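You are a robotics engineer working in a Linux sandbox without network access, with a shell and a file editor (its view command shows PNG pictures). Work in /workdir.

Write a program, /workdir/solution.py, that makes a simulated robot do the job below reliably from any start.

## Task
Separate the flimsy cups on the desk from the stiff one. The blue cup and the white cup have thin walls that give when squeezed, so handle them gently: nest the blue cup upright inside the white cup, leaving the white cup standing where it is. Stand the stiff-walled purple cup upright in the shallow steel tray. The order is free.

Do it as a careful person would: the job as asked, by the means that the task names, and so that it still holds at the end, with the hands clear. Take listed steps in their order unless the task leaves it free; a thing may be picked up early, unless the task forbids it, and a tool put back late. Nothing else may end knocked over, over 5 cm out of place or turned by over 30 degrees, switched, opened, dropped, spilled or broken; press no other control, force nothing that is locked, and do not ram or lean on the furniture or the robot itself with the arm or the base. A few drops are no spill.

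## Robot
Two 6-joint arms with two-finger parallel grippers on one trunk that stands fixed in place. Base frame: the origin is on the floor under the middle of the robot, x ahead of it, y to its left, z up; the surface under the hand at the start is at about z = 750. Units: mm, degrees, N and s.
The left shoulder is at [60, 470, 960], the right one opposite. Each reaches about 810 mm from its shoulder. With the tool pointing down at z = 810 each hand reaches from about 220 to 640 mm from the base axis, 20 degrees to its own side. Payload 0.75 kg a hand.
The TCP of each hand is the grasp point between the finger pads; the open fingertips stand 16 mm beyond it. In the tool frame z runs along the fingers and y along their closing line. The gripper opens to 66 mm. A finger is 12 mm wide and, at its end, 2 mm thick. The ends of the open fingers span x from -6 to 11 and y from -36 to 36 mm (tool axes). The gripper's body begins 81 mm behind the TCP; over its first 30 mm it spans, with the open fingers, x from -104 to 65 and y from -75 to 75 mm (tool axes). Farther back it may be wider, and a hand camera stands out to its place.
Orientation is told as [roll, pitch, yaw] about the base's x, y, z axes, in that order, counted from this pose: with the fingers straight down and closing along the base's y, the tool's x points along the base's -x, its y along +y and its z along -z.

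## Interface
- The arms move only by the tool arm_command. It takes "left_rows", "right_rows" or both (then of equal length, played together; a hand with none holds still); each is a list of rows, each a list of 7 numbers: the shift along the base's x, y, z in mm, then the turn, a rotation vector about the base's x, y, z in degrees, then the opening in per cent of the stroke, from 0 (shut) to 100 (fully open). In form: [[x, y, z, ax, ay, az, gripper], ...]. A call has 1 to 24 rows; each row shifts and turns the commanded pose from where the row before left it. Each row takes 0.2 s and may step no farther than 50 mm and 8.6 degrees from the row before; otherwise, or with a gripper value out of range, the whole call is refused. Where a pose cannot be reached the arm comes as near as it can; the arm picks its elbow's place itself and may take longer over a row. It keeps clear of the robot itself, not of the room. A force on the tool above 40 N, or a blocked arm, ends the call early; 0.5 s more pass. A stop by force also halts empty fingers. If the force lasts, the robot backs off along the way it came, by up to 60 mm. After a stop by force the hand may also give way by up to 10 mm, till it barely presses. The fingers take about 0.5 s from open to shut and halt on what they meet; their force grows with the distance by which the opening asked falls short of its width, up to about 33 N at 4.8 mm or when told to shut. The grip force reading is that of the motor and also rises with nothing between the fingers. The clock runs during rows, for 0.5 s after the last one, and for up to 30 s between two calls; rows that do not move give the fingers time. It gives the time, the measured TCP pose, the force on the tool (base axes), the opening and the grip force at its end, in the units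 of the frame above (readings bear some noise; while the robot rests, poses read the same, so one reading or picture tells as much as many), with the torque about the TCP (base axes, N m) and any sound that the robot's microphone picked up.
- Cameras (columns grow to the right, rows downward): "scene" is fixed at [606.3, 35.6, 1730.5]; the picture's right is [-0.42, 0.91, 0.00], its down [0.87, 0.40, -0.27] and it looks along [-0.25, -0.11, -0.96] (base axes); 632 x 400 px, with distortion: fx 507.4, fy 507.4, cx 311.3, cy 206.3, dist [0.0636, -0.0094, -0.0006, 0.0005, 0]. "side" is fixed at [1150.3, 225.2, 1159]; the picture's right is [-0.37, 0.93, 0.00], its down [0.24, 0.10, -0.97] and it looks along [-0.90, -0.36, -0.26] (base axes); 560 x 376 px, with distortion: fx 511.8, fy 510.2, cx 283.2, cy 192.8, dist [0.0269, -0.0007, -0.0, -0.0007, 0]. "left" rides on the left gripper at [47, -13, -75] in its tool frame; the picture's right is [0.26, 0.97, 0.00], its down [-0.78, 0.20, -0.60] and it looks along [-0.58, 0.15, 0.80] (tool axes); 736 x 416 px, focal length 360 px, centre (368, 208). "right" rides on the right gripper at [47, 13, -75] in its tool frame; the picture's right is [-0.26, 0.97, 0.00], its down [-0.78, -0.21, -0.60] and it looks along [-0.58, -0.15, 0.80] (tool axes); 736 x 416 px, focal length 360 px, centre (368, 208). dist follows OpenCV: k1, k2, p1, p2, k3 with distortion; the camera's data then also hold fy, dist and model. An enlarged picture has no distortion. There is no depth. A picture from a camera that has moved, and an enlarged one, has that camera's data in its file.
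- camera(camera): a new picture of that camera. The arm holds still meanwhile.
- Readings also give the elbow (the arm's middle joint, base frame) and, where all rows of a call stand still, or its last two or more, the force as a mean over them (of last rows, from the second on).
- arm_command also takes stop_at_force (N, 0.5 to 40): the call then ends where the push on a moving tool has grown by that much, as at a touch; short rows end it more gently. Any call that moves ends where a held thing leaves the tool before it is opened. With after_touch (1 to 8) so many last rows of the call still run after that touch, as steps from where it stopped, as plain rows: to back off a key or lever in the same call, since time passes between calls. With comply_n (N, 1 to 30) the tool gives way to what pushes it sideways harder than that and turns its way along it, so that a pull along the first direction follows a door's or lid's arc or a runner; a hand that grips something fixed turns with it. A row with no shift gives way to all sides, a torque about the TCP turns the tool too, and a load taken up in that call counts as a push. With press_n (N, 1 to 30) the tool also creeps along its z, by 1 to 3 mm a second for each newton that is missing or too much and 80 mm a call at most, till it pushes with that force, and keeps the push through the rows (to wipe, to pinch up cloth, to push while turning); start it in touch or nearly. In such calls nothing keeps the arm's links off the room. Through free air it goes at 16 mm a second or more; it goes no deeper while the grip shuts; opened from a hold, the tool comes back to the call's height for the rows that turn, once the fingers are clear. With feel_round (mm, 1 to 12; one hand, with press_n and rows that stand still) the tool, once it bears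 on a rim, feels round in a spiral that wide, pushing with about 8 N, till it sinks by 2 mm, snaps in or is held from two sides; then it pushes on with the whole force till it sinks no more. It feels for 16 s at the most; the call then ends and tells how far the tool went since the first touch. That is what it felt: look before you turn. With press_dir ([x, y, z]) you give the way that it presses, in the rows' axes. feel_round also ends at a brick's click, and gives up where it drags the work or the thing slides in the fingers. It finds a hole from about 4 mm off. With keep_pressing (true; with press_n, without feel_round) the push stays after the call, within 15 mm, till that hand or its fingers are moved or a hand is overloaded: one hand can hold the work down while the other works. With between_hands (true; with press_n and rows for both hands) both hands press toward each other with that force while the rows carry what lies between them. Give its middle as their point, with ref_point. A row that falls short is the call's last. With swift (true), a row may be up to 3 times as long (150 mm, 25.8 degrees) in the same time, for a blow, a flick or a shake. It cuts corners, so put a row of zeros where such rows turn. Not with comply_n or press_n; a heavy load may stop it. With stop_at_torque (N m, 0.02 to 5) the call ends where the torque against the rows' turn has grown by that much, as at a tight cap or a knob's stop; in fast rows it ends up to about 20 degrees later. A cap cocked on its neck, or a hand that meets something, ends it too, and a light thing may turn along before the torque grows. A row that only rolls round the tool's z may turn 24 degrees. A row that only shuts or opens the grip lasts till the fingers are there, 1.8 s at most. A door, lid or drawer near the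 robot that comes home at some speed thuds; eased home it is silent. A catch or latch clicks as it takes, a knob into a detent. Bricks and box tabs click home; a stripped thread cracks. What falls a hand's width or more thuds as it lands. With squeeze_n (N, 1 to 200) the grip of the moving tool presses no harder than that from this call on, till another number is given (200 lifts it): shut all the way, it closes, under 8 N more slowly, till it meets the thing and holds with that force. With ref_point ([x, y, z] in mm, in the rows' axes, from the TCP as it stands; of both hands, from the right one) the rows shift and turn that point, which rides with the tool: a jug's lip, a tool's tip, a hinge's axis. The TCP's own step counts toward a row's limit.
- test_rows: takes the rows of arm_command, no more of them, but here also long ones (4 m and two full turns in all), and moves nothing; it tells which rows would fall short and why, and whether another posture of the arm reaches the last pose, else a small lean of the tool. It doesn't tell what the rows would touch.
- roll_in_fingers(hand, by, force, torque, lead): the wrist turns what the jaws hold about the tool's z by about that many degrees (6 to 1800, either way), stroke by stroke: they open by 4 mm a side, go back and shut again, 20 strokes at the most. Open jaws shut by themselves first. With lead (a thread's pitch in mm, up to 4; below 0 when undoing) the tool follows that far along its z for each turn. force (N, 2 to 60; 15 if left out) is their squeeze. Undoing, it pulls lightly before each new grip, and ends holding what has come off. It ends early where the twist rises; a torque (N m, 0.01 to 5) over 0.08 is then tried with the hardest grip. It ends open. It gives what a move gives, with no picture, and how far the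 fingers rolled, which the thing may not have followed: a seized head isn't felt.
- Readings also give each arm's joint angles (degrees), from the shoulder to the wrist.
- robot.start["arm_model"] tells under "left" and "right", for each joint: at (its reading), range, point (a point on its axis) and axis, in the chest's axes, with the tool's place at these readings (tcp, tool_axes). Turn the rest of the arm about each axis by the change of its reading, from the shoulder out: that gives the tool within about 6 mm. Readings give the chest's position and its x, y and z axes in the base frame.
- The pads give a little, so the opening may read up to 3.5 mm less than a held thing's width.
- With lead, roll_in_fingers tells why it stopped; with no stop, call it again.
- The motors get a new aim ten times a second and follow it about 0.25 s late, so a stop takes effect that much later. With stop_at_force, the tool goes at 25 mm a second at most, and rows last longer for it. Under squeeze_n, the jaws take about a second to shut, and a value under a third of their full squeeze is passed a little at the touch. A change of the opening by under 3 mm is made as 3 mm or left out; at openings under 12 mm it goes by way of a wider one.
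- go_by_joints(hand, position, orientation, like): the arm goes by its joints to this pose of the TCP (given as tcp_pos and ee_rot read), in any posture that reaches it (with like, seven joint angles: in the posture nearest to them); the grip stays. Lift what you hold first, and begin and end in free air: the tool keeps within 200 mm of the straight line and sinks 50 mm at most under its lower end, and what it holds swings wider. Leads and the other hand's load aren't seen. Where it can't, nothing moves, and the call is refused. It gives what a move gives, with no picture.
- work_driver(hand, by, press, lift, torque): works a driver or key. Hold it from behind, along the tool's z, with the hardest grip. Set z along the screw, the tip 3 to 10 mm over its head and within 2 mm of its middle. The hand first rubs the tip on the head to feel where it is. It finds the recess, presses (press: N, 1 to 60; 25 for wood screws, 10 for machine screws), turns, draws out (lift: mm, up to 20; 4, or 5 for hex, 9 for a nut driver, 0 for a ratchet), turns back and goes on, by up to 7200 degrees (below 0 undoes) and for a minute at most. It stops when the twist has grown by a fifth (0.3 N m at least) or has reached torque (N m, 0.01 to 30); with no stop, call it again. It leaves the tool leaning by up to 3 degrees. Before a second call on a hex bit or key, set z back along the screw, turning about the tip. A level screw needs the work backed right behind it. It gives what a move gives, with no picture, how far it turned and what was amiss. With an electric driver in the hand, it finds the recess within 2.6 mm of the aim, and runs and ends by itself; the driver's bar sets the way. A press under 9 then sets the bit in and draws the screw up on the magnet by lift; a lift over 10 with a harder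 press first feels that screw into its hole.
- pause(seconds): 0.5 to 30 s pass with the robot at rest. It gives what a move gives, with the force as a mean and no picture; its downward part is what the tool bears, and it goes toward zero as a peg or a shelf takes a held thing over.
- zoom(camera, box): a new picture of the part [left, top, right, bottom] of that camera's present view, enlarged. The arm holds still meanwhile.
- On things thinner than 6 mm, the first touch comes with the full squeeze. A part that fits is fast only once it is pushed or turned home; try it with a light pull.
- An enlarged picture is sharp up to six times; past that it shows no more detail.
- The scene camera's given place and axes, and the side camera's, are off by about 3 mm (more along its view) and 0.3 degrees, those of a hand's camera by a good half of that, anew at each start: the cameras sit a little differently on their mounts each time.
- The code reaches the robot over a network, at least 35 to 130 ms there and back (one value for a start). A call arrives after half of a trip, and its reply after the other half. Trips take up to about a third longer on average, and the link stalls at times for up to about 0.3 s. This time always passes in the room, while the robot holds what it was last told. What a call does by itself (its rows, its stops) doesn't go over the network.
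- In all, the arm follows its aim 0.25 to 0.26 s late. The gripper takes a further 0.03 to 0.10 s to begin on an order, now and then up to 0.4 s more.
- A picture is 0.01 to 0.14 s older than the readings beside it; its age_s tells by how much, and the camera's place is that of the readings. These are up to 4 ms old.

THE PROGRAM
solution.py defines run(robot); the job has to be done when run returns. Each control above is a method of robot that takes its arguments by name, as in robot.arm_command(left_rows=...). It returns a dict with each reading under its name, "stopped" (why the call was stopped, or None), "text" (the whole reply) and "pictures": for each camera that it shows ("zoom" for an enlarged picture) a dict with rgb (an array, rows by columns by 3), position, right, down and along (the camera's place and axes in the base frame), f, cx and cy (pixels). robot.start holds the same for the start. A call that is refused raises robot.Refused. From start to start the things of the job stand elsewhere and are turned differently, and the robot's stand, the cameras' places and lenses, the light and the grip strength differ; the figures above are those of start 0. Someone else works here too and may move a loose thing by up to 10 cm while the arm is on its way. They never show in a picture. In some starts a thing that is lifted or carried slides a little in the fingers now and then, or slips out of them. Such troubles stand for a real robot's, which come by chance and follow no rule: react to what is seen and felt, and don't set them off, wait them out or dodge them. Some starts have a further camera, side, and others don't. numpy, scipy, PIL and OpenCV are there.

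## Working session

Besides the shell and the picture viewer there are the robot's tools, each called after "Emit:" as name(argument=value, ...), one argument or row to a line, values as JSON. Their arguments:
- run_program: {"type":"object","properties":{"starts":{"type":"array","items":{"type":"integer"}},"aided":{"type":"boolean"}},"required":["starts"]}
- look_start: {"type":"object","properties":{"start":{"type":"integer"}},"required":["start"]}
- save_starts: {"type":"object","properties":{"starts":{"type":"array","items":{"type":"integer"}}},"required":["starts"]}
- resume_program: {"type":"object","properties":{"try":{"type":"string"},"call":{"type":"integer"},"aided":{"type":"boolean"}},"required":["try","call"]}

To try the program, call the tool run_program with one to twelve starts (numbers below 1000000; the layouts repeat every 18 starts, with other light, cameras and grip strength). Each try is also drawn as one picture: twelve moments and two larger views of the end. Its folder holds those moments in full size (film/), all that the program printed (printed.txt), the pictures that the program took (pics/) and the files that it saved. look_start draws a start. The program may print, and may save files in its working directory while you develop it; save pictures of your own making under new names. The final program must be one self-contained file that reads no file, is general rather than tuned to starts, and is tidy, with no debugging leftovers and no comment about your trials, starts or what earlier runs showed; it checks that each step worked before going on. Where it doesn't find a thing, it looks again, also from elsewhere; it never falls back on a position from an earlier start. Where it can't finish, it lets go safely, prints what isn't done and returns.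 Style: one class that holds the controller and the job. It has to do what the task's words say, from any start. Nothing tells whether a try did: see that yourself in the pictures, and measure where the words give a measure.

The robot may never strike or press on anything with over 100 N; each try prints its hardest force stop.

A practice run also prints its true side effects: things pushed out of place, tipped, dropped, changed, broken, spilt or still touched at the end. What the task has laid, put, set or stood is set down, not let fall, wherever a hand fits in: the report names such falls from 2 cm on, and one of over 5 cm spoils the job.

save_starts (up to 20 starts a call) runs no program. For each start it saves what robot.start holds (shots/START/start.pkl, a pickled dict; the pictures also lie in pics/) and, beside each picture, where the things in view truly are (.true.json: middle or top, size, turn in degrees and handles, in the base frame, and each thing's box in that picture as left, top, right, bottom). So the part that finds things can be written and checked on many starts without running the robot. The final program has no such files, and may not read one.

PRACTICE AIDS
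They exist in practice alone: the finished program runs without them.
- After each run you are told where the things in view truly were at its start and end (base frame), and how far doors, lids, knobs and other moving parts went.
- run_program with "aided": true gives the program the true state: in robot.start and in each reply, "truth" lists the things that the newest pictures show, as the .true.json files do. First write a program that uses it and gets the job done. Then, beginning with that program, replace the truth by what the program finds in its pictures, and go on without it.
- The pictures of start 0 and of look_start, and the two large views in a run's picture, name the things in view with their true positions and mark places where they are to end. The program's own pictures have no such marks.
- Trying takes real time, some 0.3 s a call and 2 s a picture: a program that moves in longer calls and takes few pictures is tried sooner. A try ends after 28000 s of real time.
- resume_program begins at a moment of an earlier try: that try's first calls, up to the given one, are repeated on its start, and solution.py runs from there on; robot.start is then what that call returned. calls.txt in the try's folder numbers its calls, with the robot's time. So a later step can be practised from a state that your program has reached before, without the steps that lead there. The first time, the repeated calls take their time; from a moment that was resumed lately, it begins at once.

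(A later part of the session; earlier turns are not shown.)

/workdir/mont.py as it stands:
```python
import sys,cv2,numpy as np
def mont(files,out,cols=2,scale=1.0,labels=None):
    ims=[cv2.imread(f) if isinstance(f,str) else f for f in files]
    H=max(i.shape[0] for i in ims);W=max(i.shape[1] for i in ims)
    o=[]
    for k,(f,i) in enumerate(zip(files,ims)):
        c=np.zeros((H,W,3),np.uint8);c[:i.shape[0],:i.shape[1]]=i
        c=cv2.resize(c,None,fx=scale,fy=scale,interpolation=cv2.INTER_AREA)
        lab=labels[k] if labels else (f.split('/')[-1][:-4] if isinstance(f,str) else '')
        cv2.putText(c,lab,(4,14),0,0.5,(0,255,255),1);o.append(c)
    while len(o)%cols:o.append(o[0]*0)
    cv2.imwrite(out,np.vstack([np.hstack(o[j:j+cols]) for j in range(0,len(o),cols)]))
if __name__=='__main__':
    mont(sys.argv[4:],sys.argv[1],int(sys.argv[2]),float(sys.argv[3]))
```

Emit:
run_program(
  starts=[3,0,10,13],
  aided=true,
)

```text
start 3: the program ran to its end; ended at 48 s after 53 calls; force stops 1, the hardest at 40 N; side effects: none; picture: runs/003_start3/film.png
truly, at the start (base frame, mm): rinse cup middle [446.0, -144.0, 793.0], turned 85.0 degrees; rinse cup middle [580.0, -59.0, 793.0], turned 80.0 degrees; mixer cup middle [559.0, 100.0, 788.0], turned -107.0 degrees; instrument tray top [357.0, 59.0, 753.0], turned 81.0 degrees; instrument tray middle [357.0, 59.0, 759.0], turned 81.0 degrees
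truly, at the end (base frame, mm): rinse cup middle [446.0, -144.0, 793.0], turned 85.0 degrees; rinse cup middle [580.0, -59.0, 793.0], turned 80.0 degrees; mixer cup middle [559.0, 100.0, 788.0], turned -107.0 degrees; instrument tray top [357.0, 59.0, 753.0], turned 81.0 degrees; instrument tray middle [357.0, 59.0, 759.0], turned 81.0 degrees; treatment plan sheet middle [590.0, -351.0, 750.0], its own corners [[473.0, -490.0, 750.0], [682.0, -508.0, 751.0], [706.0, -212.0, 751.0], [497.0, -194.0, 750.0]], 100% lying open; safety glasses middle [522.0, -623.0, 770.0], turned 115.0 degrees
truly, parts that move: desk phone nine key slides from 0 (shut) to 2 (open) mm: -0 at the start, -0 to -0 on the way, -0 at the end; desk phone zero key slides from 0 (shut) to 2 (open) mm: -0 at the start, -0 to -0 on the way, -0 at the end
 81.0, -3.5]
right err [ -0.6  -0.6 -24.9] [-1.4  1.7  0.3] stopped in row 2 (right hand): the force on the tool passed its limit at 40 N (the readings are from after the stop); the commanded pose is now the measured one [32.6, 57.2, 0.0, 33.0, 10.1, 66.9, -6.2]
right err [ -0.2  -0.2 -18.1] [-0.9  1.4 -0.2] None [32.6, 56.5, 0.0, 33.3, 10.2, 66.8, -5.8]
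right err [ -2.4  -2.2 -17.5] [-1.   1.2 -0.2] None [32.6, 55.9, 0.0, 40.9, 10.7, 59.7, -7.2]
right err [-2.5  0.7 -6.6] [0.1 0.8 0.3] None [32.6, 55.0, 0.0, 41.0, 11.5, 59.7, -7.8]
right err [ 4.  -0.4 14.2] [ 0.4 -1.3  1. ] None [43.8, 53.7, 0.0, 40.1, -10.9, 59.7, 5.9]
right err [ 2.2  0.7 17.8] [ 0.5 -1.   0.1] None [44.1, 53.7, 0.0, 39.2, -11.1, 60.9, 7.0]
right err [ 0.5  0.6 -0.4] [ 0.2 -0.3  0. ] None [44.1, 59.2, 0.0, 15.5, -9.7, 79.6, 3.6]
right err [4.4 4.  6.7] [-0.1 -0.3 -0.2] None [15.2, -14.3, 0.0, 106.0, -0.2, 88.1, 15.4]
left err [-5.2  1.8  0.4] [-0.4  1.1  0.8] None [30.9, 57.9, 0.0, 16.5, 6.9, 93.4, -3.1]
left err [-2.7  1.7 -6.3] [ 0.   1.  -0.5] None [30.8, 60.3, 0.0, 13.2, 6.7, 94.6, -4.3]
left err [  2.3  -0.1 -13.1] [ 0.4  0.6 -0. ] None [30.9, 56.1, 0.0, 32.4, 6.2, 79.4, -5.6]
left err [-0.3  0.5 -1.4] [ 0.3 -0.1 -0.1] None [31.1, 54.0, 0.0, 34.2, 5.9, 79.0, -5.5]
left err [-1.1  0.7 -0.3] [0.3 0.  0.1] None [31.1, 54.3, 0.0, 40.1, 6.1, 73.0, -6.0]
left err [-0.2 -1.6  0.1] [-0.3 -0.3 -0.3] None [31.1, 54.3, 0.0, 40.2, 6.6, 72.5, -6.6]
left err [2.6 0.8 9.8] [-0.5 -0.2 -0.5] None [41.8, 54.0, 0.0, 38.9, -6.0, 73.8, 5.1]
left err [ 1.5 -0.8  7.6] [-0.1 -0.8  0.2] None [42.2, 54.1, 0.0, 39.2, -6.9, 73.4, 6.5]
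left err [-2.7  1.1 -1. ] [ 0.3  0.1 -0.2] None [42.2, 58.8, 0.0, 15.2, -6.2, 93.4, 3.8]
left err [ 4.8 -2.9 -9.2] [0.6 0.6 0.7] None [47.2, 25.8, 0.0, 75.6, 6.6, 68.5, -7.7]
left err [-0.2 -0.5  0.8] [-0.3  0.  -0. ] None [47.3, 23.7, 0.0, 77.3, 6.9, 68.1, -8.4]
left err [-1.1  0.6 20.4] [-1.6 -1.3 -0. ] None [47.3, 23.9, 0.0, 83.3, 7.3, 60.1, -9.5]
left err [-2.5  2.  -5.2] [ 0.6  0.7 -0.1] None [47.3, 26.8, 0.0, 83.1, 7.3, 60.3, -9.5]
left err [ 1.9 -1.   5.7] [-0.2 -0.5 -0. ] None [47.3, 28.7, 0.0, 85.0, 7.3, 55.1, -10.0]
left err [ 0.2 -0.3 -0.6] [-0.3 -0.3 -0.1] None [47.3, 29.0, 0.0, 85.9, 7.7, 54.0, -10.3]
left err [ 0.   3.6 -3.6] [ 0.5  1.  -0.1] None [60.5, 29.3, 0.0, 85.8, -6.7, 55.0, 9.1]
left err [-0.6 -0.6 -3.2] [ 0.2 -0.2  0. ] None [61.2, 29.4, 0.0, 85.7, -8.1, 54.3, 10.7]
left err [ -1.1   0.1 -19.1] [2.  0.4 0.3] None [61.3, 25.9, 0.0, 77.4, -7.4, 68.0, 9.0]

start 0: the program ran to its end; ended at 47 s after 53 calls; force stops 1, the hardest at 40 N; side effects: none; picture: runs/003_start0/film.png
truly, at the start (base frame, mm): rinse cup middle [615.0, -190.0, 793.0], turned -94.0 degrees; rinse cup middle [660.0, -66.0, 793.0], turned -11.0 degrees; mixer cup middle [506.0, 150.0, 788.0], turned -122.0 degrees; instrument tray top [377.0, -67.0, 753.0], turned 92.0 degrees; instrument tray middle [377.0, -67.0, 759.0], turned 92.0 degrees; treatment plan sheet middle [533.0, -451.0, 750.0], its own corners [[398.0, -573.0, 750.0], [603.0, -618.0, 751.0], [667.0, -329.0, 751.0], [462.0, -283.0, 750.0]], 100% lying open
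truly, at the end (base frame, mm): rinse cup middle [615.0, -190.0, 793.0], turned -94.0 degrees; rinse cup middle [660.0, -66.0, 793.0], turned -11.0 degrees; mixer cup middle [506.0, 150.0, 788.0], turned -122.0 degrees; instrument tray top [377.0, -67.0, 753.0], turned 92.0 degrees; instrument tray middle [377.0, -67.0, 759.0], turned 92.0 degrees; treatment plan sheet middle [533.0, -451.0, 750.0], its own corners [[398.0, -573.0, 750.0], [603.0, -618.0, 751.0], [667.0, -329.0, 751.0], [462.0, -283.0, 750.0]], 100% lying open
truly, parts that move: desk phone nine key slides from 0 (shut) to 2 (open) mm: -0 at the start, -0 to -0 on the way, -0 at the end; desk phone zero key slides from 0 (shut) to 2 (open) mm: -0 at the start, -0 to -0 on the way, -0 at the end
 -4.9] [-0.5  0.8  0.2] None [29.0, 55.1, 0.0, 32.5, 12.4, 46.3, -6.5]
right err [  1.4   1.6 -11.6] [-0.1  0.4 -0.3] None [28.9, 55.2, 0.0, 33.8, 12.7, 44.4, -6.7]
right err [ -2.3  -2.6 -13.8] [-0.4  0.9  0.2] None [28.6, 55.2, 0.0, 43.6, 16.1, 35.7, -11.1]
right err [-0.9 -3.9 -5.7] [-0.4  0.4 -0.2] None [28.6, 54.5, 0.0, 43.5, 15.1, 35.8, -10.2]
right err [ 3.8  0.5 32.4] [ 1.2 -2.4  0.2] None [28.6, 54.5, 0.0, 44.6, 17.7, 31.8, -13.2]
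right err [ 0.3 -0.2  8.2] [ 0.4 -0.6  0.2] None [28.7, 56.1, 0.0, 45.3, 17.8, 31.6, -13.2]
right err [-1.7 -0.3 -8.7] [-0.   0.8 -0.1] None [39.1, 57.4, 0.0, 45.2, -16.9, 31.6, 12.7]
right err [ 0.1 -1.  -6. ] [-0.6  0.3 -0.3] None [39.2, 57.6, 0.0, 44.4, -17.8, 32.2, 12.9]
right err [  0.9   2.8 -28.5] [-1.   1.5  0.3] None [39.2, 57.1, 0.0, 32.7, -12.3, 45.1, 6.4]
right err [ 7.8  4.  42.3] [-0.5 -2.9 -0. ] None [15.8, -15.0, 0.0, 100.0, -1.3, 92.5, 15.7]
left err [-4.9  2.3  1.4] [-0.4  1.3 -0.2] None [29.0, 32.4, 0.0, 63.2, 7.4, 74.5, -7.5]
left err [ 0.6  0.9 -0.4] [ 0.   0.2 -0.3] None [29.2, 33.3, 0.0, 62.2, 6.6, 74.0, -7.5]
left err [ 3.5 -0.6  6.7] [-0.6 -1.1  0.5] None [29.3, 34.5, 0.0, 68.5, 6.6, 65.0, -7.7]
left err [ 1.4 -0.3  0.3] [-0.3 -0.4  0.1] None [29.3, 34.9, 0.0, 69.0, 6.8, 64.8, -8.0]
left err [-1.9  0.7  0.3] [ 0.4  0.4 -0.2] None [29.5, 37.1, 0.0, 72.0, 6.9, 60.7, -8.8]
left err [-1.1 -0.4 -1.9] [ 0.1  0.  -0.2] None [29.5, 37.2, 0.0, 72.3, 6.9, 59.9, -8.9]
left err [-0.7  1.4 -4.9] [-0.2  0.6  0.1] None [41.7, 37.4, 0.0, 72.4, -6.5, 59.8, 8.3]
left err [ 0.4  0.7 -2. ] [0.3 0.1 0. ] None [41.9, 37.5, 0.0, 71.8, -7.2, 60.3, 8.7]
left err [  0.   -1.3 -23.6] [1.9 1.6 0.3] None [42.2, 35.9, 0.0, 61.9, -6.8, 73.9, 7.5]
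left err [ 4.4  6.  23.3] [-2.4 -1.3  1.2] None [53.2, 54.9, 0.0, 18.0, 6.3, 90.8, -3.6]
left err [0.7 3.4 9.9] [-1.1 -0.4  0.5] None [53.6, 57.5, 0.0, 15.3, 6.5, 92.5, -3.6]
left err [ -1.3   1.2 -13.9] [ 1.3  1.  -0.1] None [53.9, 55.9, 0.0, 32.4, 6.4, 79.9, -5.5]
left err [ -1.3  -0.3 -13.1] [ 0.9  0.8 -0.1] None [54.0, 55.7, 0.0, 32.5, 6.3, 79.4, -5.5]
left err [-0.8  1.1 -6.2] [ 0.8  0.2 -0.1] None [54.0, 55.1, 0.0, 39.2, 6.2, 73.1, -6.2]
left err [-1.5  0.6 -9.8] [0.5 0.5 0.1] None [54.0, 55.1, 0.0, 39.9, 6.6, 72.2, -6.1]
left err [1.7 0.6 0.4] [ 0.  -0.3 -0.5] None [64.9, 54.2, 0.0, 39.7, -6.6, 72.5, 5.4]
left err [0.7 0.1 3.5] [ 0.1 -0.4 -0.1] None [65.1, 54.3, 0.0, 39.1, -6.9, 73.2, 6.0]
left err [ 0.6 -2.9  5.9] [-2.  -0.9  0.1] None [65.1, 58.8, 0.0, 13.5, -6.2, 91.9, 4.1]

start 10: the program ran to its end; ended at 48 s after 53 calls; force stops 12, the hardest at 40 N; side effects: none; picture: runs/003_start10/film.png
truly, at the start (base frame, mm): rinse cup middle [599.0, -180.0, 793.0], turned -79.0 degrees; rinse cup middle [611.0, -73.0, 793.0], turned 109.0 degrees; mixer cup middle [571.0, 81.0, 788.0], turned 33.0 degrees; instrument tray top [413.0, -37.0, 753.0], turned 106.0 degrees; instrument tray middle [413.0, -37.0, 759.0], turned 106.0 degrees
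truly, at the end (base frame, mm): rinse cup middle [599.0, -180.0, 793.0], turned -79.0 degrees; rinse cup middle [611.0, -73.0, 793.0], turned 109.0 degrees; mixer cup middle [571.0, 81.0, 788.0], turned 33.0 degrees; instrument tray top [413.0, -37.0, 753.0], turned 106.0 degrees; instrument tray middle [413.0, -37.0, 759.0], turned 106.0 degrees; pen middle [779.0, 131.0, 755.0], turned -22.0 degrees; treatment plan sheet middle [643.0, -439.0, 750.0], its own corners [[521.0, -575.0, 750.0], [730.0, -599.0, 751.0], [764.0, -304.0, 751.0], [555.0, -280.0, 750.0]], 100% lying open
truly, parts that move: desk phone zero key slides from 0 (shut) to 2 (open) mm: -0 at the start, -0 to -0 on the way, -0 at the end; desk phone nine key slides from 0 (shut) to 2 (open) mm: -0 at the start, -0 to -0 on the way, -0 at the end
 err [ -0.6 -67.3  16.8] [ 1.8 22.5 -1.9] stopped in row 2 (right hand): the force on the tool passed its limit at 40 N (the readings are from after the stop); the commanded pose is now the measured one [31.8, 67.7, 0.0, 8.7, 7.0, 89.8, -0.6]
right err [ -5.8 -56.3 -67.9] [-1.3 19.7 -2. ] stopped in row 3 (right hand): the force on the tool passed its limit at 40 N (the readings are from after the stop); the commanded pose is now the measured one [34.2, 67.6, 0.0, 8.7, 2.7, 89.2, 0.3]
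right err [ 245.6  288.6 -168.2] [ 5.6 -8.7 33.2] stopped in row 2 (right hand): the force on the tool passed its limit at 40 N (the readings are from after the stop); the commanded pose is now the measured one [34.0, 68.7, 0.0, 8.9, 2.7, 92.7, 1.0]
left err [-2.4  1.3 -4.5] [-0.2  1.4 -0.1] None [31.5, 60.4, 0.0, 13.8, 7.5, 87.9, -3.9]
left err [ 2.   1.1 -7.9] [-0.1  0.5  0.1] None [31.5, 61.8, 0.0, 11.6, 6.9, 87.8, -3.9]
left err [ -2.2   0.8 -11.7] [ 0.6  1.  -0.1] stopped in row 2 (left hand): the force on the tool passed its limit at 40 N (the readings are from after the stop); the commanded pose is now the measured one [31.8, 54.7, 0.0, 35.8, 7.0, 71.6, -5.9]
left err [-0.5 -0.1 -3.3] [ 0.2  0.4 -0.2] None [31.8, 54.6, 0.0, 34.6, 7.0, 72.3, -5.9]
left err [-0.7  0.3 -8. ] [0.3 0.5 0.3] None [31.8, 55.2, 0.0, 41.0, 7.1, 65.3, -6.2]
left err [ -1.1   0.9 -10.5] [0.4 0.5 0.4] None [31.8, 55.2, 0.0, 41.4, 7.1, 65.0, -6.2]
left err [1.1 2.7 2.6] [ 0.1 -0.4 -1. ] None [42.5, 53.7, 0.0, 41.9, -7.0, 64.9, 5.1]
left err [ 1.8 -1.7 15.6] [-0.6 -1.1 -0.1] None [42.8, 53.6, 0.0, 39.9, -7.4, 66.2, 6.4]
left err [ 0.7 -0.9  1.1] [-0.5 -0.7  0.4] None [42.9, 57.7, 0.0, 18.3, -6.9, 84.1, 4.7]
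left err [21.3 13.4  2.4] [-0.  -2.9  3.9] None [48.1, 59.0, 0.0, 13.4, 3.5, 93.6, -2.3]
left err [  6.2   6.2 -13.9] [ 0.7 -0.2  1.7] None [49.1, 58.7, 0.0, 17.0, 5.2, 92.7, -3.2]
left err [-0.8  0.1 -6.6] [ 0.4  0.3 -0.2] None [49.6, 54.6, 0.0, 33.3, 6.1, 80.8, -5.7]
left err [-2.8  1.2 -7.5] [ 0.6  0.8 -0.5] None [49.6, 54.5, 0.0, 33.7, 6.4, 81.0, -5.9]
left err [-0.5 -0.8  4.7] [-0.3 -0.   0.1] None [49.6, 54.0, 0.0, 39.1, 6.5, 74.9, -5.9]
left err [-0.5 -1.7  5.1] [-0.5 -0.1  0.1] None [49.6, 54.0, 0.0, 39.1, 6.5, 74.7, -5.9]
left err [ 1.8  2.4 -0.3] [ 0.2  0.  -0.3] None [60.4, 54.1, 0.0, 39.9, -6.2, 74.4, 5.4]
left err [ 0.3 -0.2  1.1] [ 0.1 -0.3 -0.3] None [60.8, 54.4, 0.0, 39.0, -6.5, 74.8, 5.8]
left err [ -1.5   0.5 -11.2] [ 0.1 -0.1  0.6] None [60.9, 58.0, 0.0, 18.0, -6.3, 92.3, 4.8]

start 13: the program ran to its end; ended at 43 s after 53 calls; force stops 2, the hardest at 40 N; side effects: none; picture: runs/003_start13/film.png
truly, at the start (base frame, mm): rinse cup middle [500.0, -169.0, 793.0], turned -109.0 degrees; rinse cup middle [616.0, -199.0, 793.0], turned 80.0 degrees; mixer cup middle [645.0, 230.0, 788.0], turned -127.0 degrees; instrument tray top [452.0, 71.0, 753.0], turned 109.0 degrees; instrument tray middle [452.0, 71.0, 759.0], turned 109.0 degrees
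truly, at the end (base frame, mm): rinse cup middle [500.0, -169.0, 793.0], turned -109.0 degrees; rinse cup middle [616.0, -199.0, 793.0], turned 80.0 degrees; mixer cup middle [645.0, 230.0, 788.0], turned -127.0 degrees; instrument tray top [452.0, 71.0, 753.0], turned 109.0 degrees; instrument tray middle [452.0, 71.0, 759.0], turned 109.0 degrees; pen middle [810.0, 182.0, 755.0], turned -22.0 degrees
truly, parts that move: desk phone zero key slides from 0 (shut) to 2 (open) mm: -0 at the start, -0 to -0 on the way, -0 at the end; desk phone nine key slides from 0 (shut) to 2 (open) mm: -0 at the start, -0 to -0 on the way, -0 at the end
4 -0. ] None [19.9, 54.7, 0.0, 32.3, 9.1, 81.8, -5.6]
right err [-1.1 -2.6  0. ] [-0.3  0.5 -0.3] None [19.9, 54.2, 0.0, 38.4, 8.9, 76.2, -6.2]
right err [-0.5 -1.2  1.2] [-0.1 -0.1 -0. ] None [20.0, 53.9, 0.0, 38.9, 8.9, 75.5, -6.5]
right err [ 3.   1.6 11.2] [ 0.7 -1.5  1.2] None [31.9, 53.1, 0.0, 38.7, -9.1, 74.8, 5.3]
right err [ 0.9  0.9 12.8] [ 0.2 -1.2  0.1] None [32.1, 53.1, 0.0, 38.4, -9.6, 75.7, 6.5]
right err [  1.    1.4 -21.1] [ 0.1 -0.1 -0.3] None [32.1, 61.1, 0.0, 12.7, -8.9, 94.3, 3.9]
right err [4.7 1.3 1. ] [-0.4 -0.1  0.2] None [14.8, -14.2, 0.0, 107.0, -0.4, 87.2, 14.7]
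left err [-1.9  0.  -2.6] [-0.8  0.7  0.2] None [16.5, 59.7, 0.0, 14.2, 7.3, 90.4, -3.6]
left err [-1.   1.3 -2.8] [-0.3  0.3 -0.2] None [16.5, 60.1, 0.0, 13.4, 6.9, 90.6, -4.2]
left err [ -0.7   2.3 -24.1] [0.9 2.1 0.1] stopped in row 2 (left hand): the force on the tool passed its limit at 40 N (the readings are from after the stop); the commanded pose is now the measured one [16.7, 57.0, 0.0, 32.9, 6.2, 76.3, -5.5]
left err [ -3.8   2.5 -22.5] [1.  2.1 0.3] stopped in row 1 (left hand): the force on the tool passed its limit at 40 N (the readings are from after the stop); the commanded pose is now the measured one [16.8, 55.5, 0.0, 35.5, 6.2, 75.2, -5.4]
left err [-0.9  0.1 -7.4] [0.  0.8 0.2] None [16.7, 55.5, 0.0, 39.7, 7.0, 69.6, -6.1]
left err [ -2.    1.3 -14.1] [ 0.3  1.  -0.2] None [16.7, 55.4, 0.0, 41.0, 6.9, 68.5, -6.8]
left err [ 0.1  1.1 -0.6] [ 0.2  0.1 -0.7] None [27.7, 54.5, 0.0, 40.4, -6.8, 69.2, 5.4]
left err [1.5 1.  4.8] [ 0.2 -0.3  0.4] None [27.8, 54.5, 0.0, 39.4, -7.2, 69.9, 6.6]
left err [ 1.7 -1.1  8.3] [-0.5 -1.8  0.3] None [28.0, 58.0, 0.0, 15.8, -6.8, 88.3, 4.4]
left err [  1.1  -0.6 -19.1] [1.  1.8 0.2] None [39.2, 37.9, 0.0, 56.9, 6.7, 76.3, -6.6]
left err [-0.4 -1.3  0.5] [-0.  -0.  -0.2] None [39.5, 35.7, 0.0, 57.3, 6.3, 76.2, -6.7]
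left err [-0.8  0.3 13.3] [-0.5 -1.1 -0.3] None [39.5, 35.6, 0.0, 64.8, 6.4, 67.7, -7.8]
left err [-0.  -0.4 12.6] [-0.9 -1.1 -0.1] None [39.4, 35.6, 0.0, 65.0, 6.7, 67.2, -7.8]
left err [-0.6  1.1 -0.1] [-0.1  0.1  0.1] None [39.3, 38.9, 0.0, 68.2, 7.0, 62.1, -8.3]
left err [-1.1  1.1 -4.3] [0.1 0.3 0.1] None [39.3, 39.3, 0.0, 68.3, 7.0, 62.0, -8.3]
left err [ 0.6  2.2 -5.2] [0.1 0.6 0. ] None [51.3, 39.4, 0.0, 68.1, -6.4, 62.0, 7.8]
left err [ 0.3  0.2 -1.5] [ 0.5 -0.1  0. ] None [51.8, 39.4, 0.0, 67.5, -7.3, 62.6, 8.4]
left err [  0.4  -1.8 -21.7] [1.6 0.9 0.3] None [51.9, 38.0, 0.0, 57.2, -6.7, 75.8, 7.1]
```

```bash
cd /workdir; ls runs/003_start3; head -3 runs/003_start3/printed.txt; python3 -c "
import pickle
from mont import mont
L=pickle.load(open('runs/003_start3/log.pkl','rb'))
mont([l['pic']['rgb'][:,:,::-1] for l in L],'pics/a.png',4,0.66,[l['tag'] for l in L])
L=pickle.load(open('runs/003_start0/log.pkl','rb'))
mont([l['pic']['rgb'][:,:,::-1] for l in L],'pics/b.png',4,0.66,[l['tag'] for l in L])
"
```

```text
calls.txt
film
film.png
log.pkl
pics
printed.txt
solution.py
/workdir/runs/003_start3
right err [-4.8 -3.3  0.4] [ 0.   1.  -0.1] None [32.6, 22.7, 0.0, 77.7, 10.1, 70.1, -9.3]
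right err [ 0.9 -0.  -1. ] [ 0.3  0.4 -0.1] None [32.6, 23.7, 0.0, 76.5, 10.1, 69.8, -9.4]
```

View /workdir/pics/a.png

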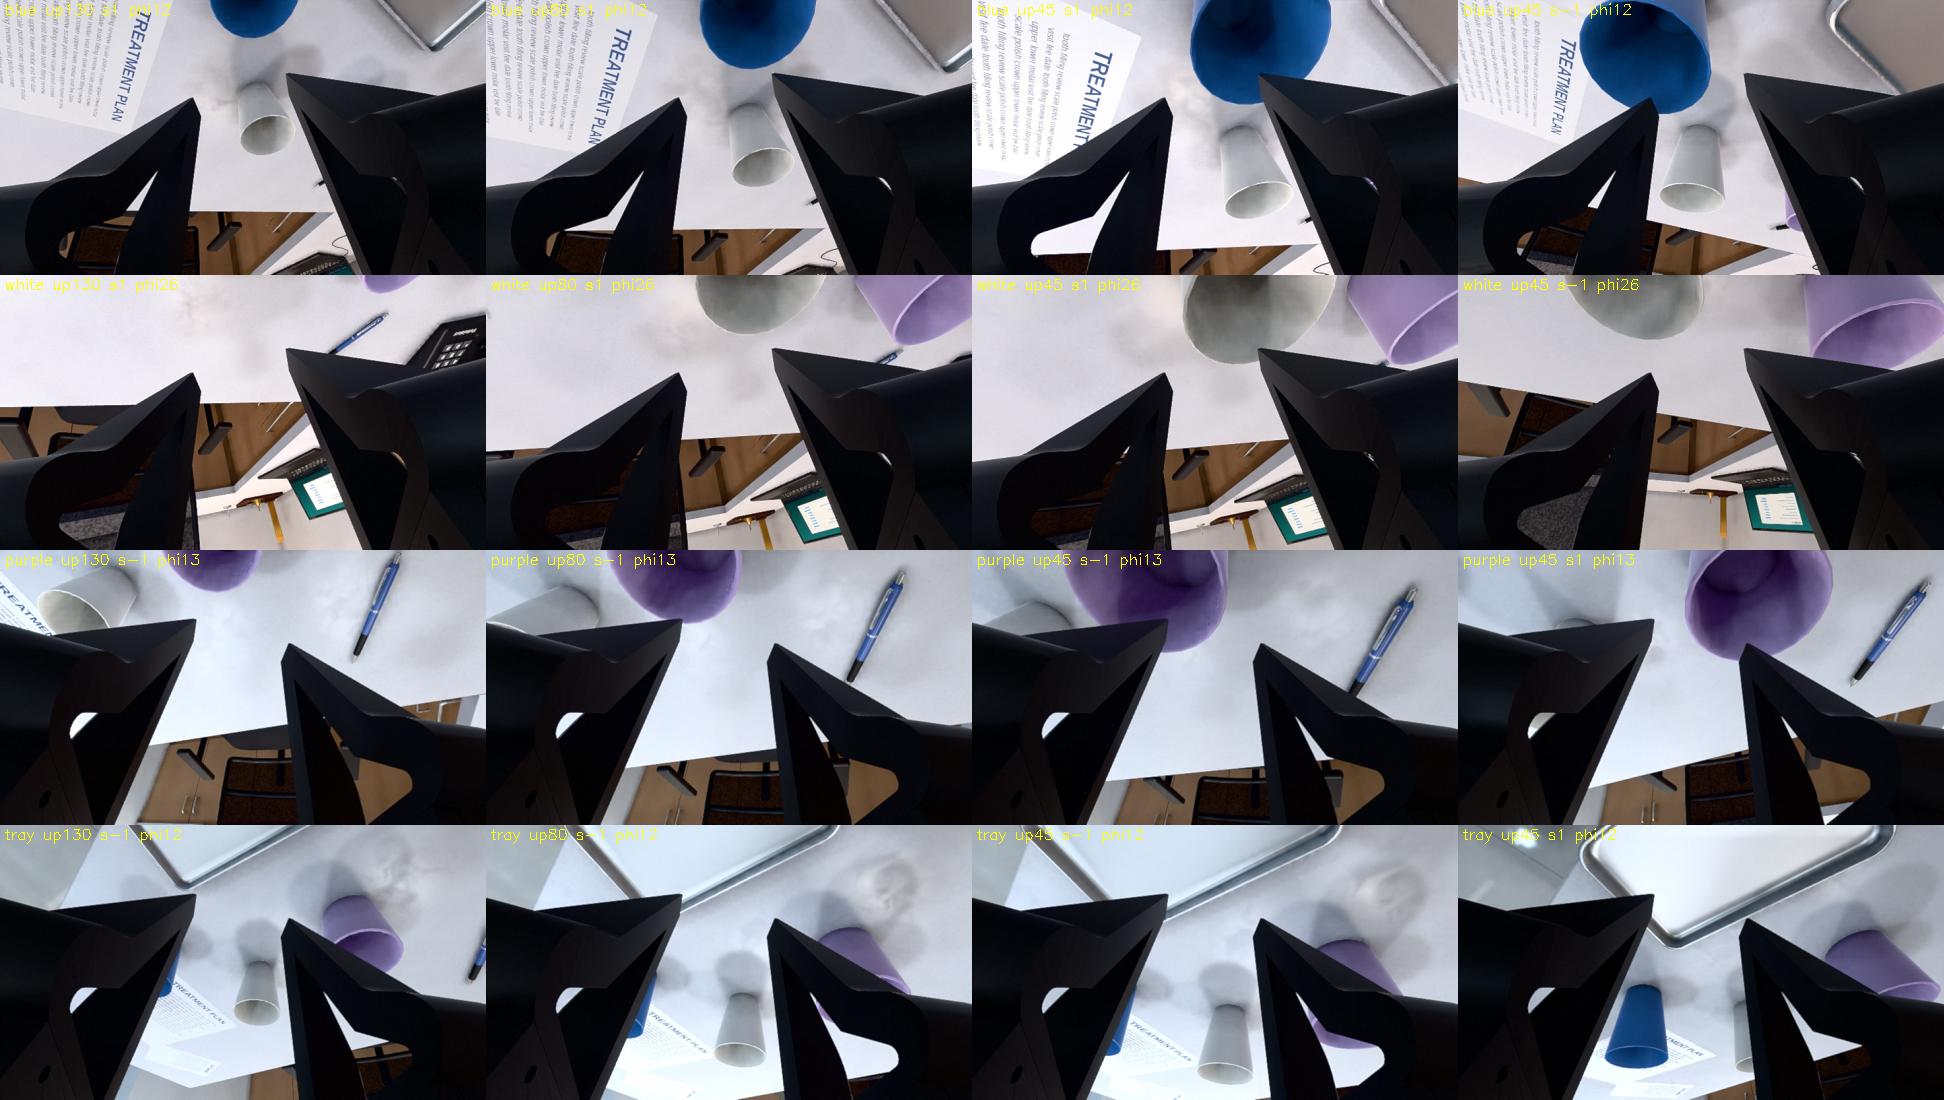

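View /workdir/pics/b.png

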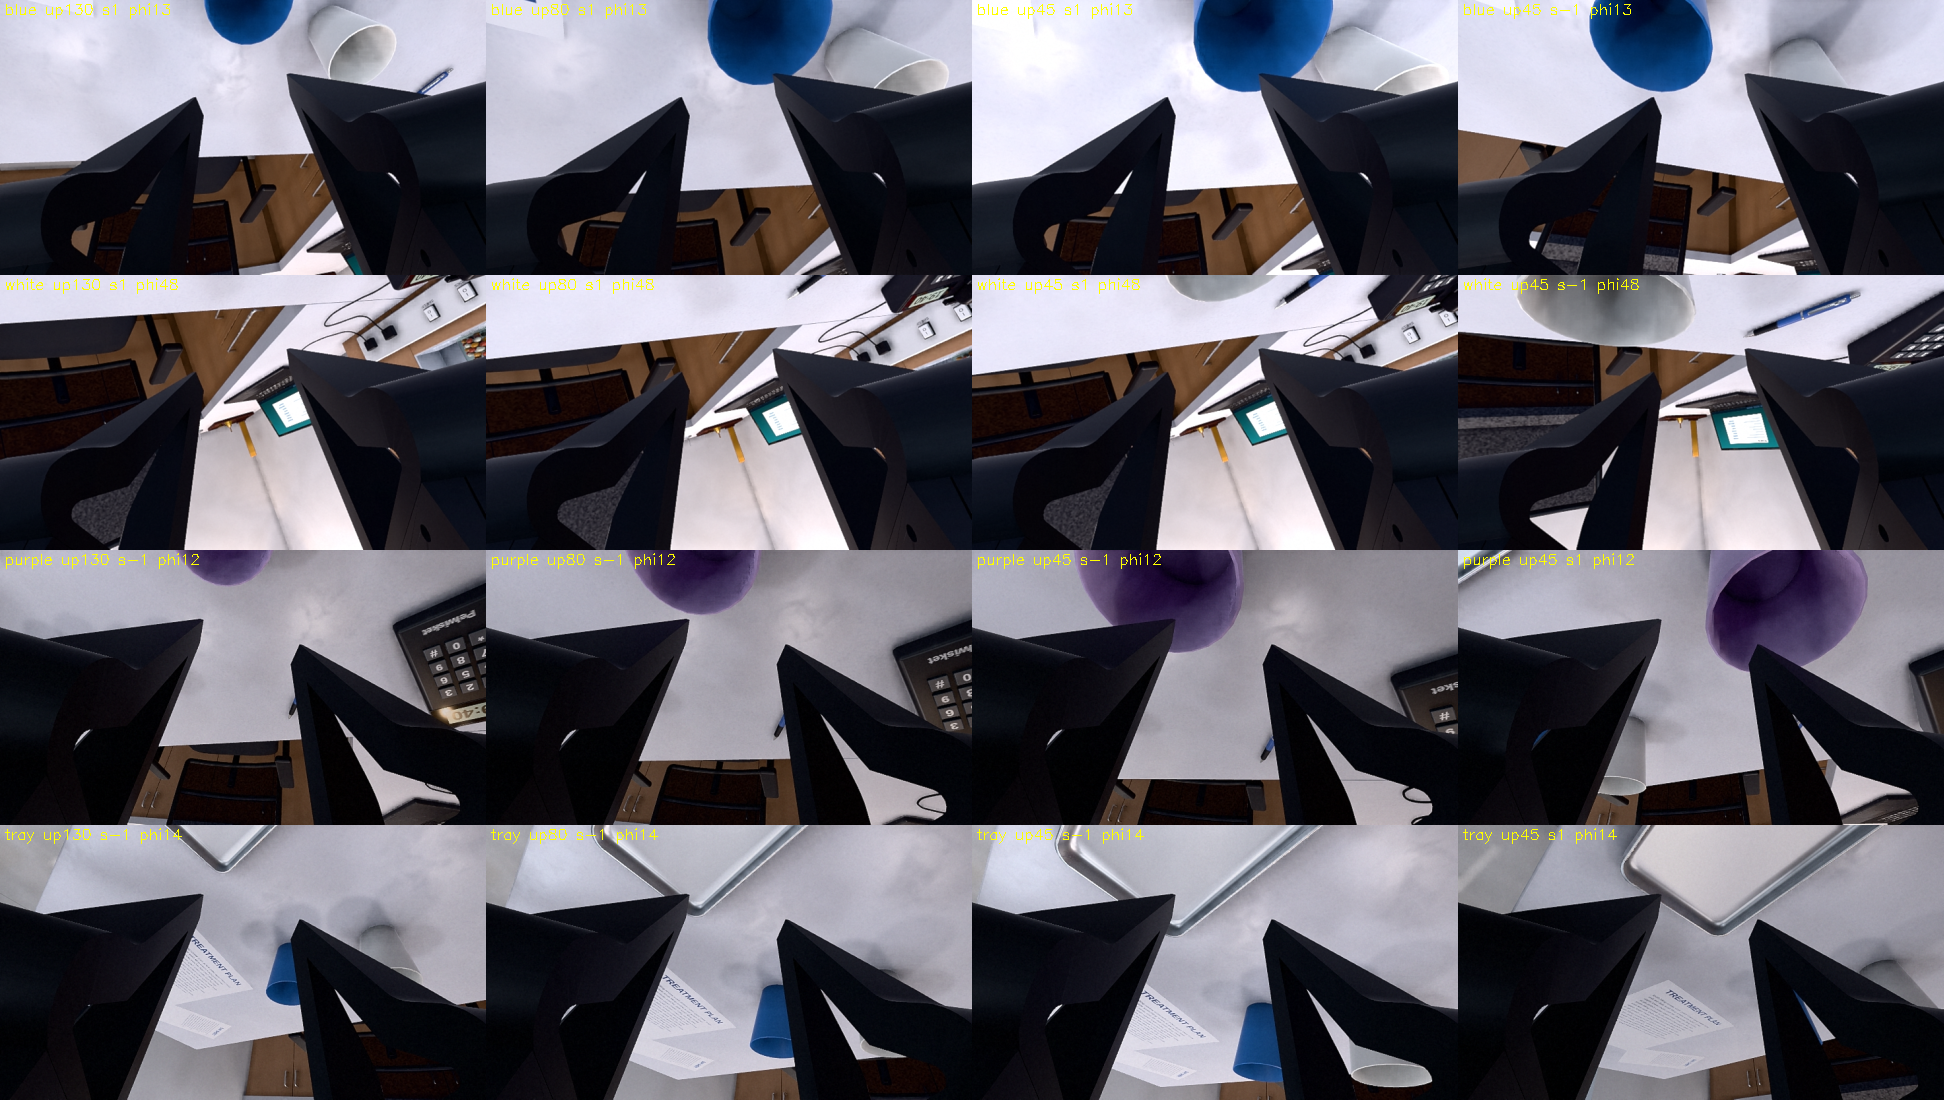

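```bash
cd /workdir; cat > kin.py <<'EOF'
import numpy as np
from scipy.spatial.transform import Rotation as Rot
R0=np.diag([-1.,1,-1])
SH={'left':np.array([60,470,960.]),'right':np.array([60,-470,960.])}
RT=np.array([[0,0,1],[0,1,0],[-1,0,0.]])
def rot(ax,deg): return Rot.from_euler(ax,deg,degrees=True).as_matrix()
def fk(h,q,full=False):
    R1=rot('z',q[0]); R2=R1@rot('y',q[1]); E=SH[h]+R2@[60,0,300.]; R3=R2@rot('y',q[2]-90); W=E+300*R3[:,0]
    R4=R3@rot('x',q[3]); R5=R4@rot('y',q[4]); p=W+200*R5[:,0]; R=R5@rot('x',q[5])@RT
    if full:
        return p,R,[(SH[h],R1[:,2]),(SH[h],R1[:,1]),(E,R1[:,1]),(W,R3[:,0]),(W,R4[:,1]),(W,R5[:,0])]
    return p,R
def ik(h,p,R):
    W=p-200*R[:,2]-SH[h]; r=np.hypot(W[0],W[1]); d=np.linalg.norm(W); a=np.hypot(60,300); o=np.degrees(np.arctan2(60,300))
    c=(d*d-a*a-300**2)/(2*a*300)
    if abs(c)>1: return None
    b=np.arccos(c); q0=np.degrees(np.arctan2(W[1],W[0]))
    q1=np.degrees(np.arctan2(r,W[2])-np.arctan2(300*np.sin(b),a+300*np.cos(b)))-o; q2=np.degrees(b)+o
    M=(rot('z',q0)@rot('y',q1+q2-90)).T@R@RT.T
    return np.array([q0,q1,q2,*Rot.from_matrix(M).as_euler('XYX',degrees=True)])
def pose(r,h): return np.array(r[h+'_tcp_pos']), rot('xyz',r[h+'_ee_rot'])@R0
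EOF
python3 -c "
from kin import *
import pickle
for l in pickle.load(open('runs/003_start3/log.pkl','rb'))[::2]:
    print(l['hand'],np.round(ik(l['hand'],*l['pose']),2),l['q'])
"
cat > solution.py <<'EOF'
import sys; sys.path.insert(0,'/workdir')
from kin import *
import pickle
def run(robot):
    rng=np.random.default_rng(0); log=[]
    for h,sg in (('right',1),('left',-1)):
        qc=ik(h,*pose(robot.start,h))
        def go(q,n,tag,still=0):
            nonlocal qc
            rows=[];p0,Ra=fk(h,qc)
            for t in np.arange(1,n+1)/n:
                p,R=fk(h,qc+t*(q-qc)); rows.append([*map(float,p-p0),*map(float,Rot.from_matrix(R@Ra.T).as_rotvec(degrees=True)),60]); p0,Ra=p,R
            rows+=[[0,0,0,0,0,0,60]]*still
            r=robot.arm_command(**{h+'_rows':rows}); qc=q.copy()
            log.append(dict(h=h,tag=tag,qc=qc.copy(),q=ik(h,*pose(r,h)),qr=r[h+'_joint angles'],F=r[h+'_ft_force'],M=r[h+'_moment'],stopped=r['stopped'],t=r['time']))
            if r['stopped']: print(r['stopped']); qc=ik(h,*pose(r,h))
        for base in ([sg*10,10,85,0,70,0],[sg*10,42,45,10,50,-10]):
            base=np.array(base,float); go(base,16,'base')
            for s in [1]*7+[-1]*12+[1]*10:
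                go(qc+s*0.5*np.array([1,-1,1,2,1,2]),1,'step')
            go(qc,3,'still');go(qc,10,'still')
            for i in range(14):
                go(base+rng.uniform(-1,1,6)*[4,3,4,6,6,6],int(rng.choice([3,6])),'rand')
        go(np.array([0,-10,100,0,80,0.]),16,'home')
    pickle.dump(log,open('log.pkl','wb'))
EOF
```

```text
right [32.54 23.6  76.54 10.14 69.75 -9.37] [32.6, 23.7, 0.0, 76.5, 10.1, 69.8, -9.4]
right [ 33.01  28.47  85.77  10.79  55.94 -11.55] [33.0, 28.5, 0.0, 85.7, 10.8, 55.9, -11.6]
right [32.57 60.01 13.39  9.9  81.13 -3.39] [32.6, 60.0, 0.0, 13.5, 9.9, 81.0, -3.5]
right [32.56 54.88 41.14 11.57 59.61 -7.79] [32.6, 55.0, 0.0, 41.0, 11.5, 59.7, -7.8]
left [-30.8   60.21  13.13  -6.76  94.65   4.27] [30.8, 60.3, 0.0, 13.2, 6.7, 94.6, -4.3]
left [-31.09  54.07  40.49  -6.59  72.3    6.52] [31.1, 54.3, 0.0, 40.2, 6.6, 72.5, -6.6]
left [-47.27  23.69  77.22  -6.96  68.12   8.34] [47.3, 23.7, 0.0, 77.3, 6.9, 68.1, -8.4]
left [-47.33  28.86  86.06  -7.65  53.98  10.29] [47.3, 29.0, 0.0, 85.9, 7.7, 54.0, -10.3]
```

Emit:
run_program(
  starts=[3,10],
  aided=true,
)

```text
start 3: the program ran to its end; ended at 225 s after 186 calls; force stops 0; side effects: none; picture: runs/004_start3/film.png
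truly, at the start (base frame, mm): rinse cup middle [446.0, -144.0, 793.0], turned 85.0 degrees; rinse cup middle [580.0, -59.0, 793.0], turned 80.0 degrees; mixer cup middle [559.0, 100.0, 788.0], turned -107.0 degrees; instrument tray top [357.0, 59.0, 753.0], turned 81.0 degrees; instrument tray middle [357.0, 59.0, 759.0], turned 81.0 degrees
truly, at the end (base frame, mm): rinse cup middle [446.0, -144.0, 793.0], turned 85.0 degrees; rinse cup middle [580.0, -59.0, 793.0], turned 80.0 degrees; mixer cup middle [559.0, 100.0, 788.0], turned -107.0 degrees; instrument tray top [357.0, 59.0, 753.0], turned 81.0 degrees; sweet jar middle [549.0, 735.0, 936.0], turned -85.0 degrees; handset middle [646.0, 542.0, 808.0], turned -64.0 degrees; safety glasses middle [522.0, -623.0, 770.0], turned 115.0 degrees; desk phone zero key middle [646.0, 449.0, 781.0], slid to -0.0 (shut 0.0, open 2.0); treatment plan sheet middle [590.0, -351.0, 750.0], its own corners [[473.0, -490.0, 750.0], [682.0, -508.0, 751.0], [706.0, -212.0, 751.0], [497.0, -194.0, 750.0]], 100% lying open; desk phone nine key middle [672.0, 439.0, 786.0], slid to -0.0 (shut 0.0, open 2.0); sweet jar middle [659.0, 745.0, 944.0], turned -85.0 degrees; desk phone middle [672.0, 500.0, 785.0], turned -65.0 degrees; cove light switch middle [675.0, 677.0, 823.0], turned to 9.0 degrees (shut -9.0, open 9.0)
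truly, parts that move: desk phone zero key slides from 0 (shut) to 2 (open) mm: -0 at the start, -0 to -0 on the way, -0 at the end; desk phone nine key slides from 0 (shut) to 2 (open) mm: -0 at the start, -0 to -0 on the way, -0 at the end; cove light switch turns from -9 (shut) to 9 (open) degrees: 9 at the start, 9 to 9 on the way, 9 at the end; wall spot switch turns from -9 (shut) to 9 (open) degrees: 9 at the start, 9 to 9 on the way, 9 at the end; shelf light switch turns from -9 (shut) to 9 (open) degrees: 9 at the start, 9 to 9 on the way, 9 at the end

start 10: the program ran to its end; ended at 226 s after 186 calls; force stops 0; side effects: none; picture: runs/004_start10/film.png
truly, at the start (base frame, mm): rinse cup middle [599.0, -180.0, 793.0], turned -79.0 degrees; rinse cup middle [611.0, -73.0, 793.0], turned 109.0 degrees; mixer cup middle [571.0, 81.0, 788.0], turned 33.0 degrees; instrument tray top [413.0, -37.0, 753.0], turned 106.0 degrees; instrument tray middle [413.0, -37.0, 759.0], turned 106.0 degrees
truly, at the end (base frame, mm): rinse cup middle [599.0, -180.0, 793.0], turned -79.0 degrees; rinse cup middle [611.0, -73.0, 793.0], turned 109.0 degrees; mixer cup middle [571.0, 81.0, 788.0], turned 33.0 degrees; instrument tray top [413.0, -37.0, 753.0], turned 106.0 degrees; sweet jar middle [638.0, 647.0, 936.0], turned -87.0 degrees; treatment plan sheet middle [643.0, -439.0, 750.0], its own corners [[521.0, -575.0, 750.0], [730.0, -599.0, 751.0], [764.0, -304.0, 751.0], [555.0, -280.0, 750.0]], 100% lying open; sweet jar middle [747.0, 654.0, 944.0], turned -87.0 degrees; handset middle [728.0, 451.0, 808.0], turned -66.0 degrees; safety glasses middle [566.0, -709.0, 770.0], turned 113.0 degrees; desk phone zero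 key middle [725.0, 359.0, 781.0], slid to -0.0 (shut 0.0, open 2.0); cove light switch middle [761.0, 586.0, 823.0], turned to 9.0 degrees (shut -9.0, open 9.0)
truly, parts that move: desk phone zero key slides from 0 (shut) to 2 (open) mm: -0 at the start, -0 to -0 on the way, -0 at the end; desk phone nine key slides from 0 (shut) to 2 (open) mm: -0 at the start, -0 to -0 on the way, -0 at the end; cove light switch turns from -9 (shut) to 9 (open) degrees: 9 at the start, 9 to 9 on the way, 9 at the end; wall spot switch turns from -9 (shut) to 9 (open) degrees: 9 at the start, 9 to 9 on the way, 9 at the end; shelf light switch turns from -9 (shut) to 9 (open) degrees: 9 at the start, 9 to 9 on the way, 9 at the end
```

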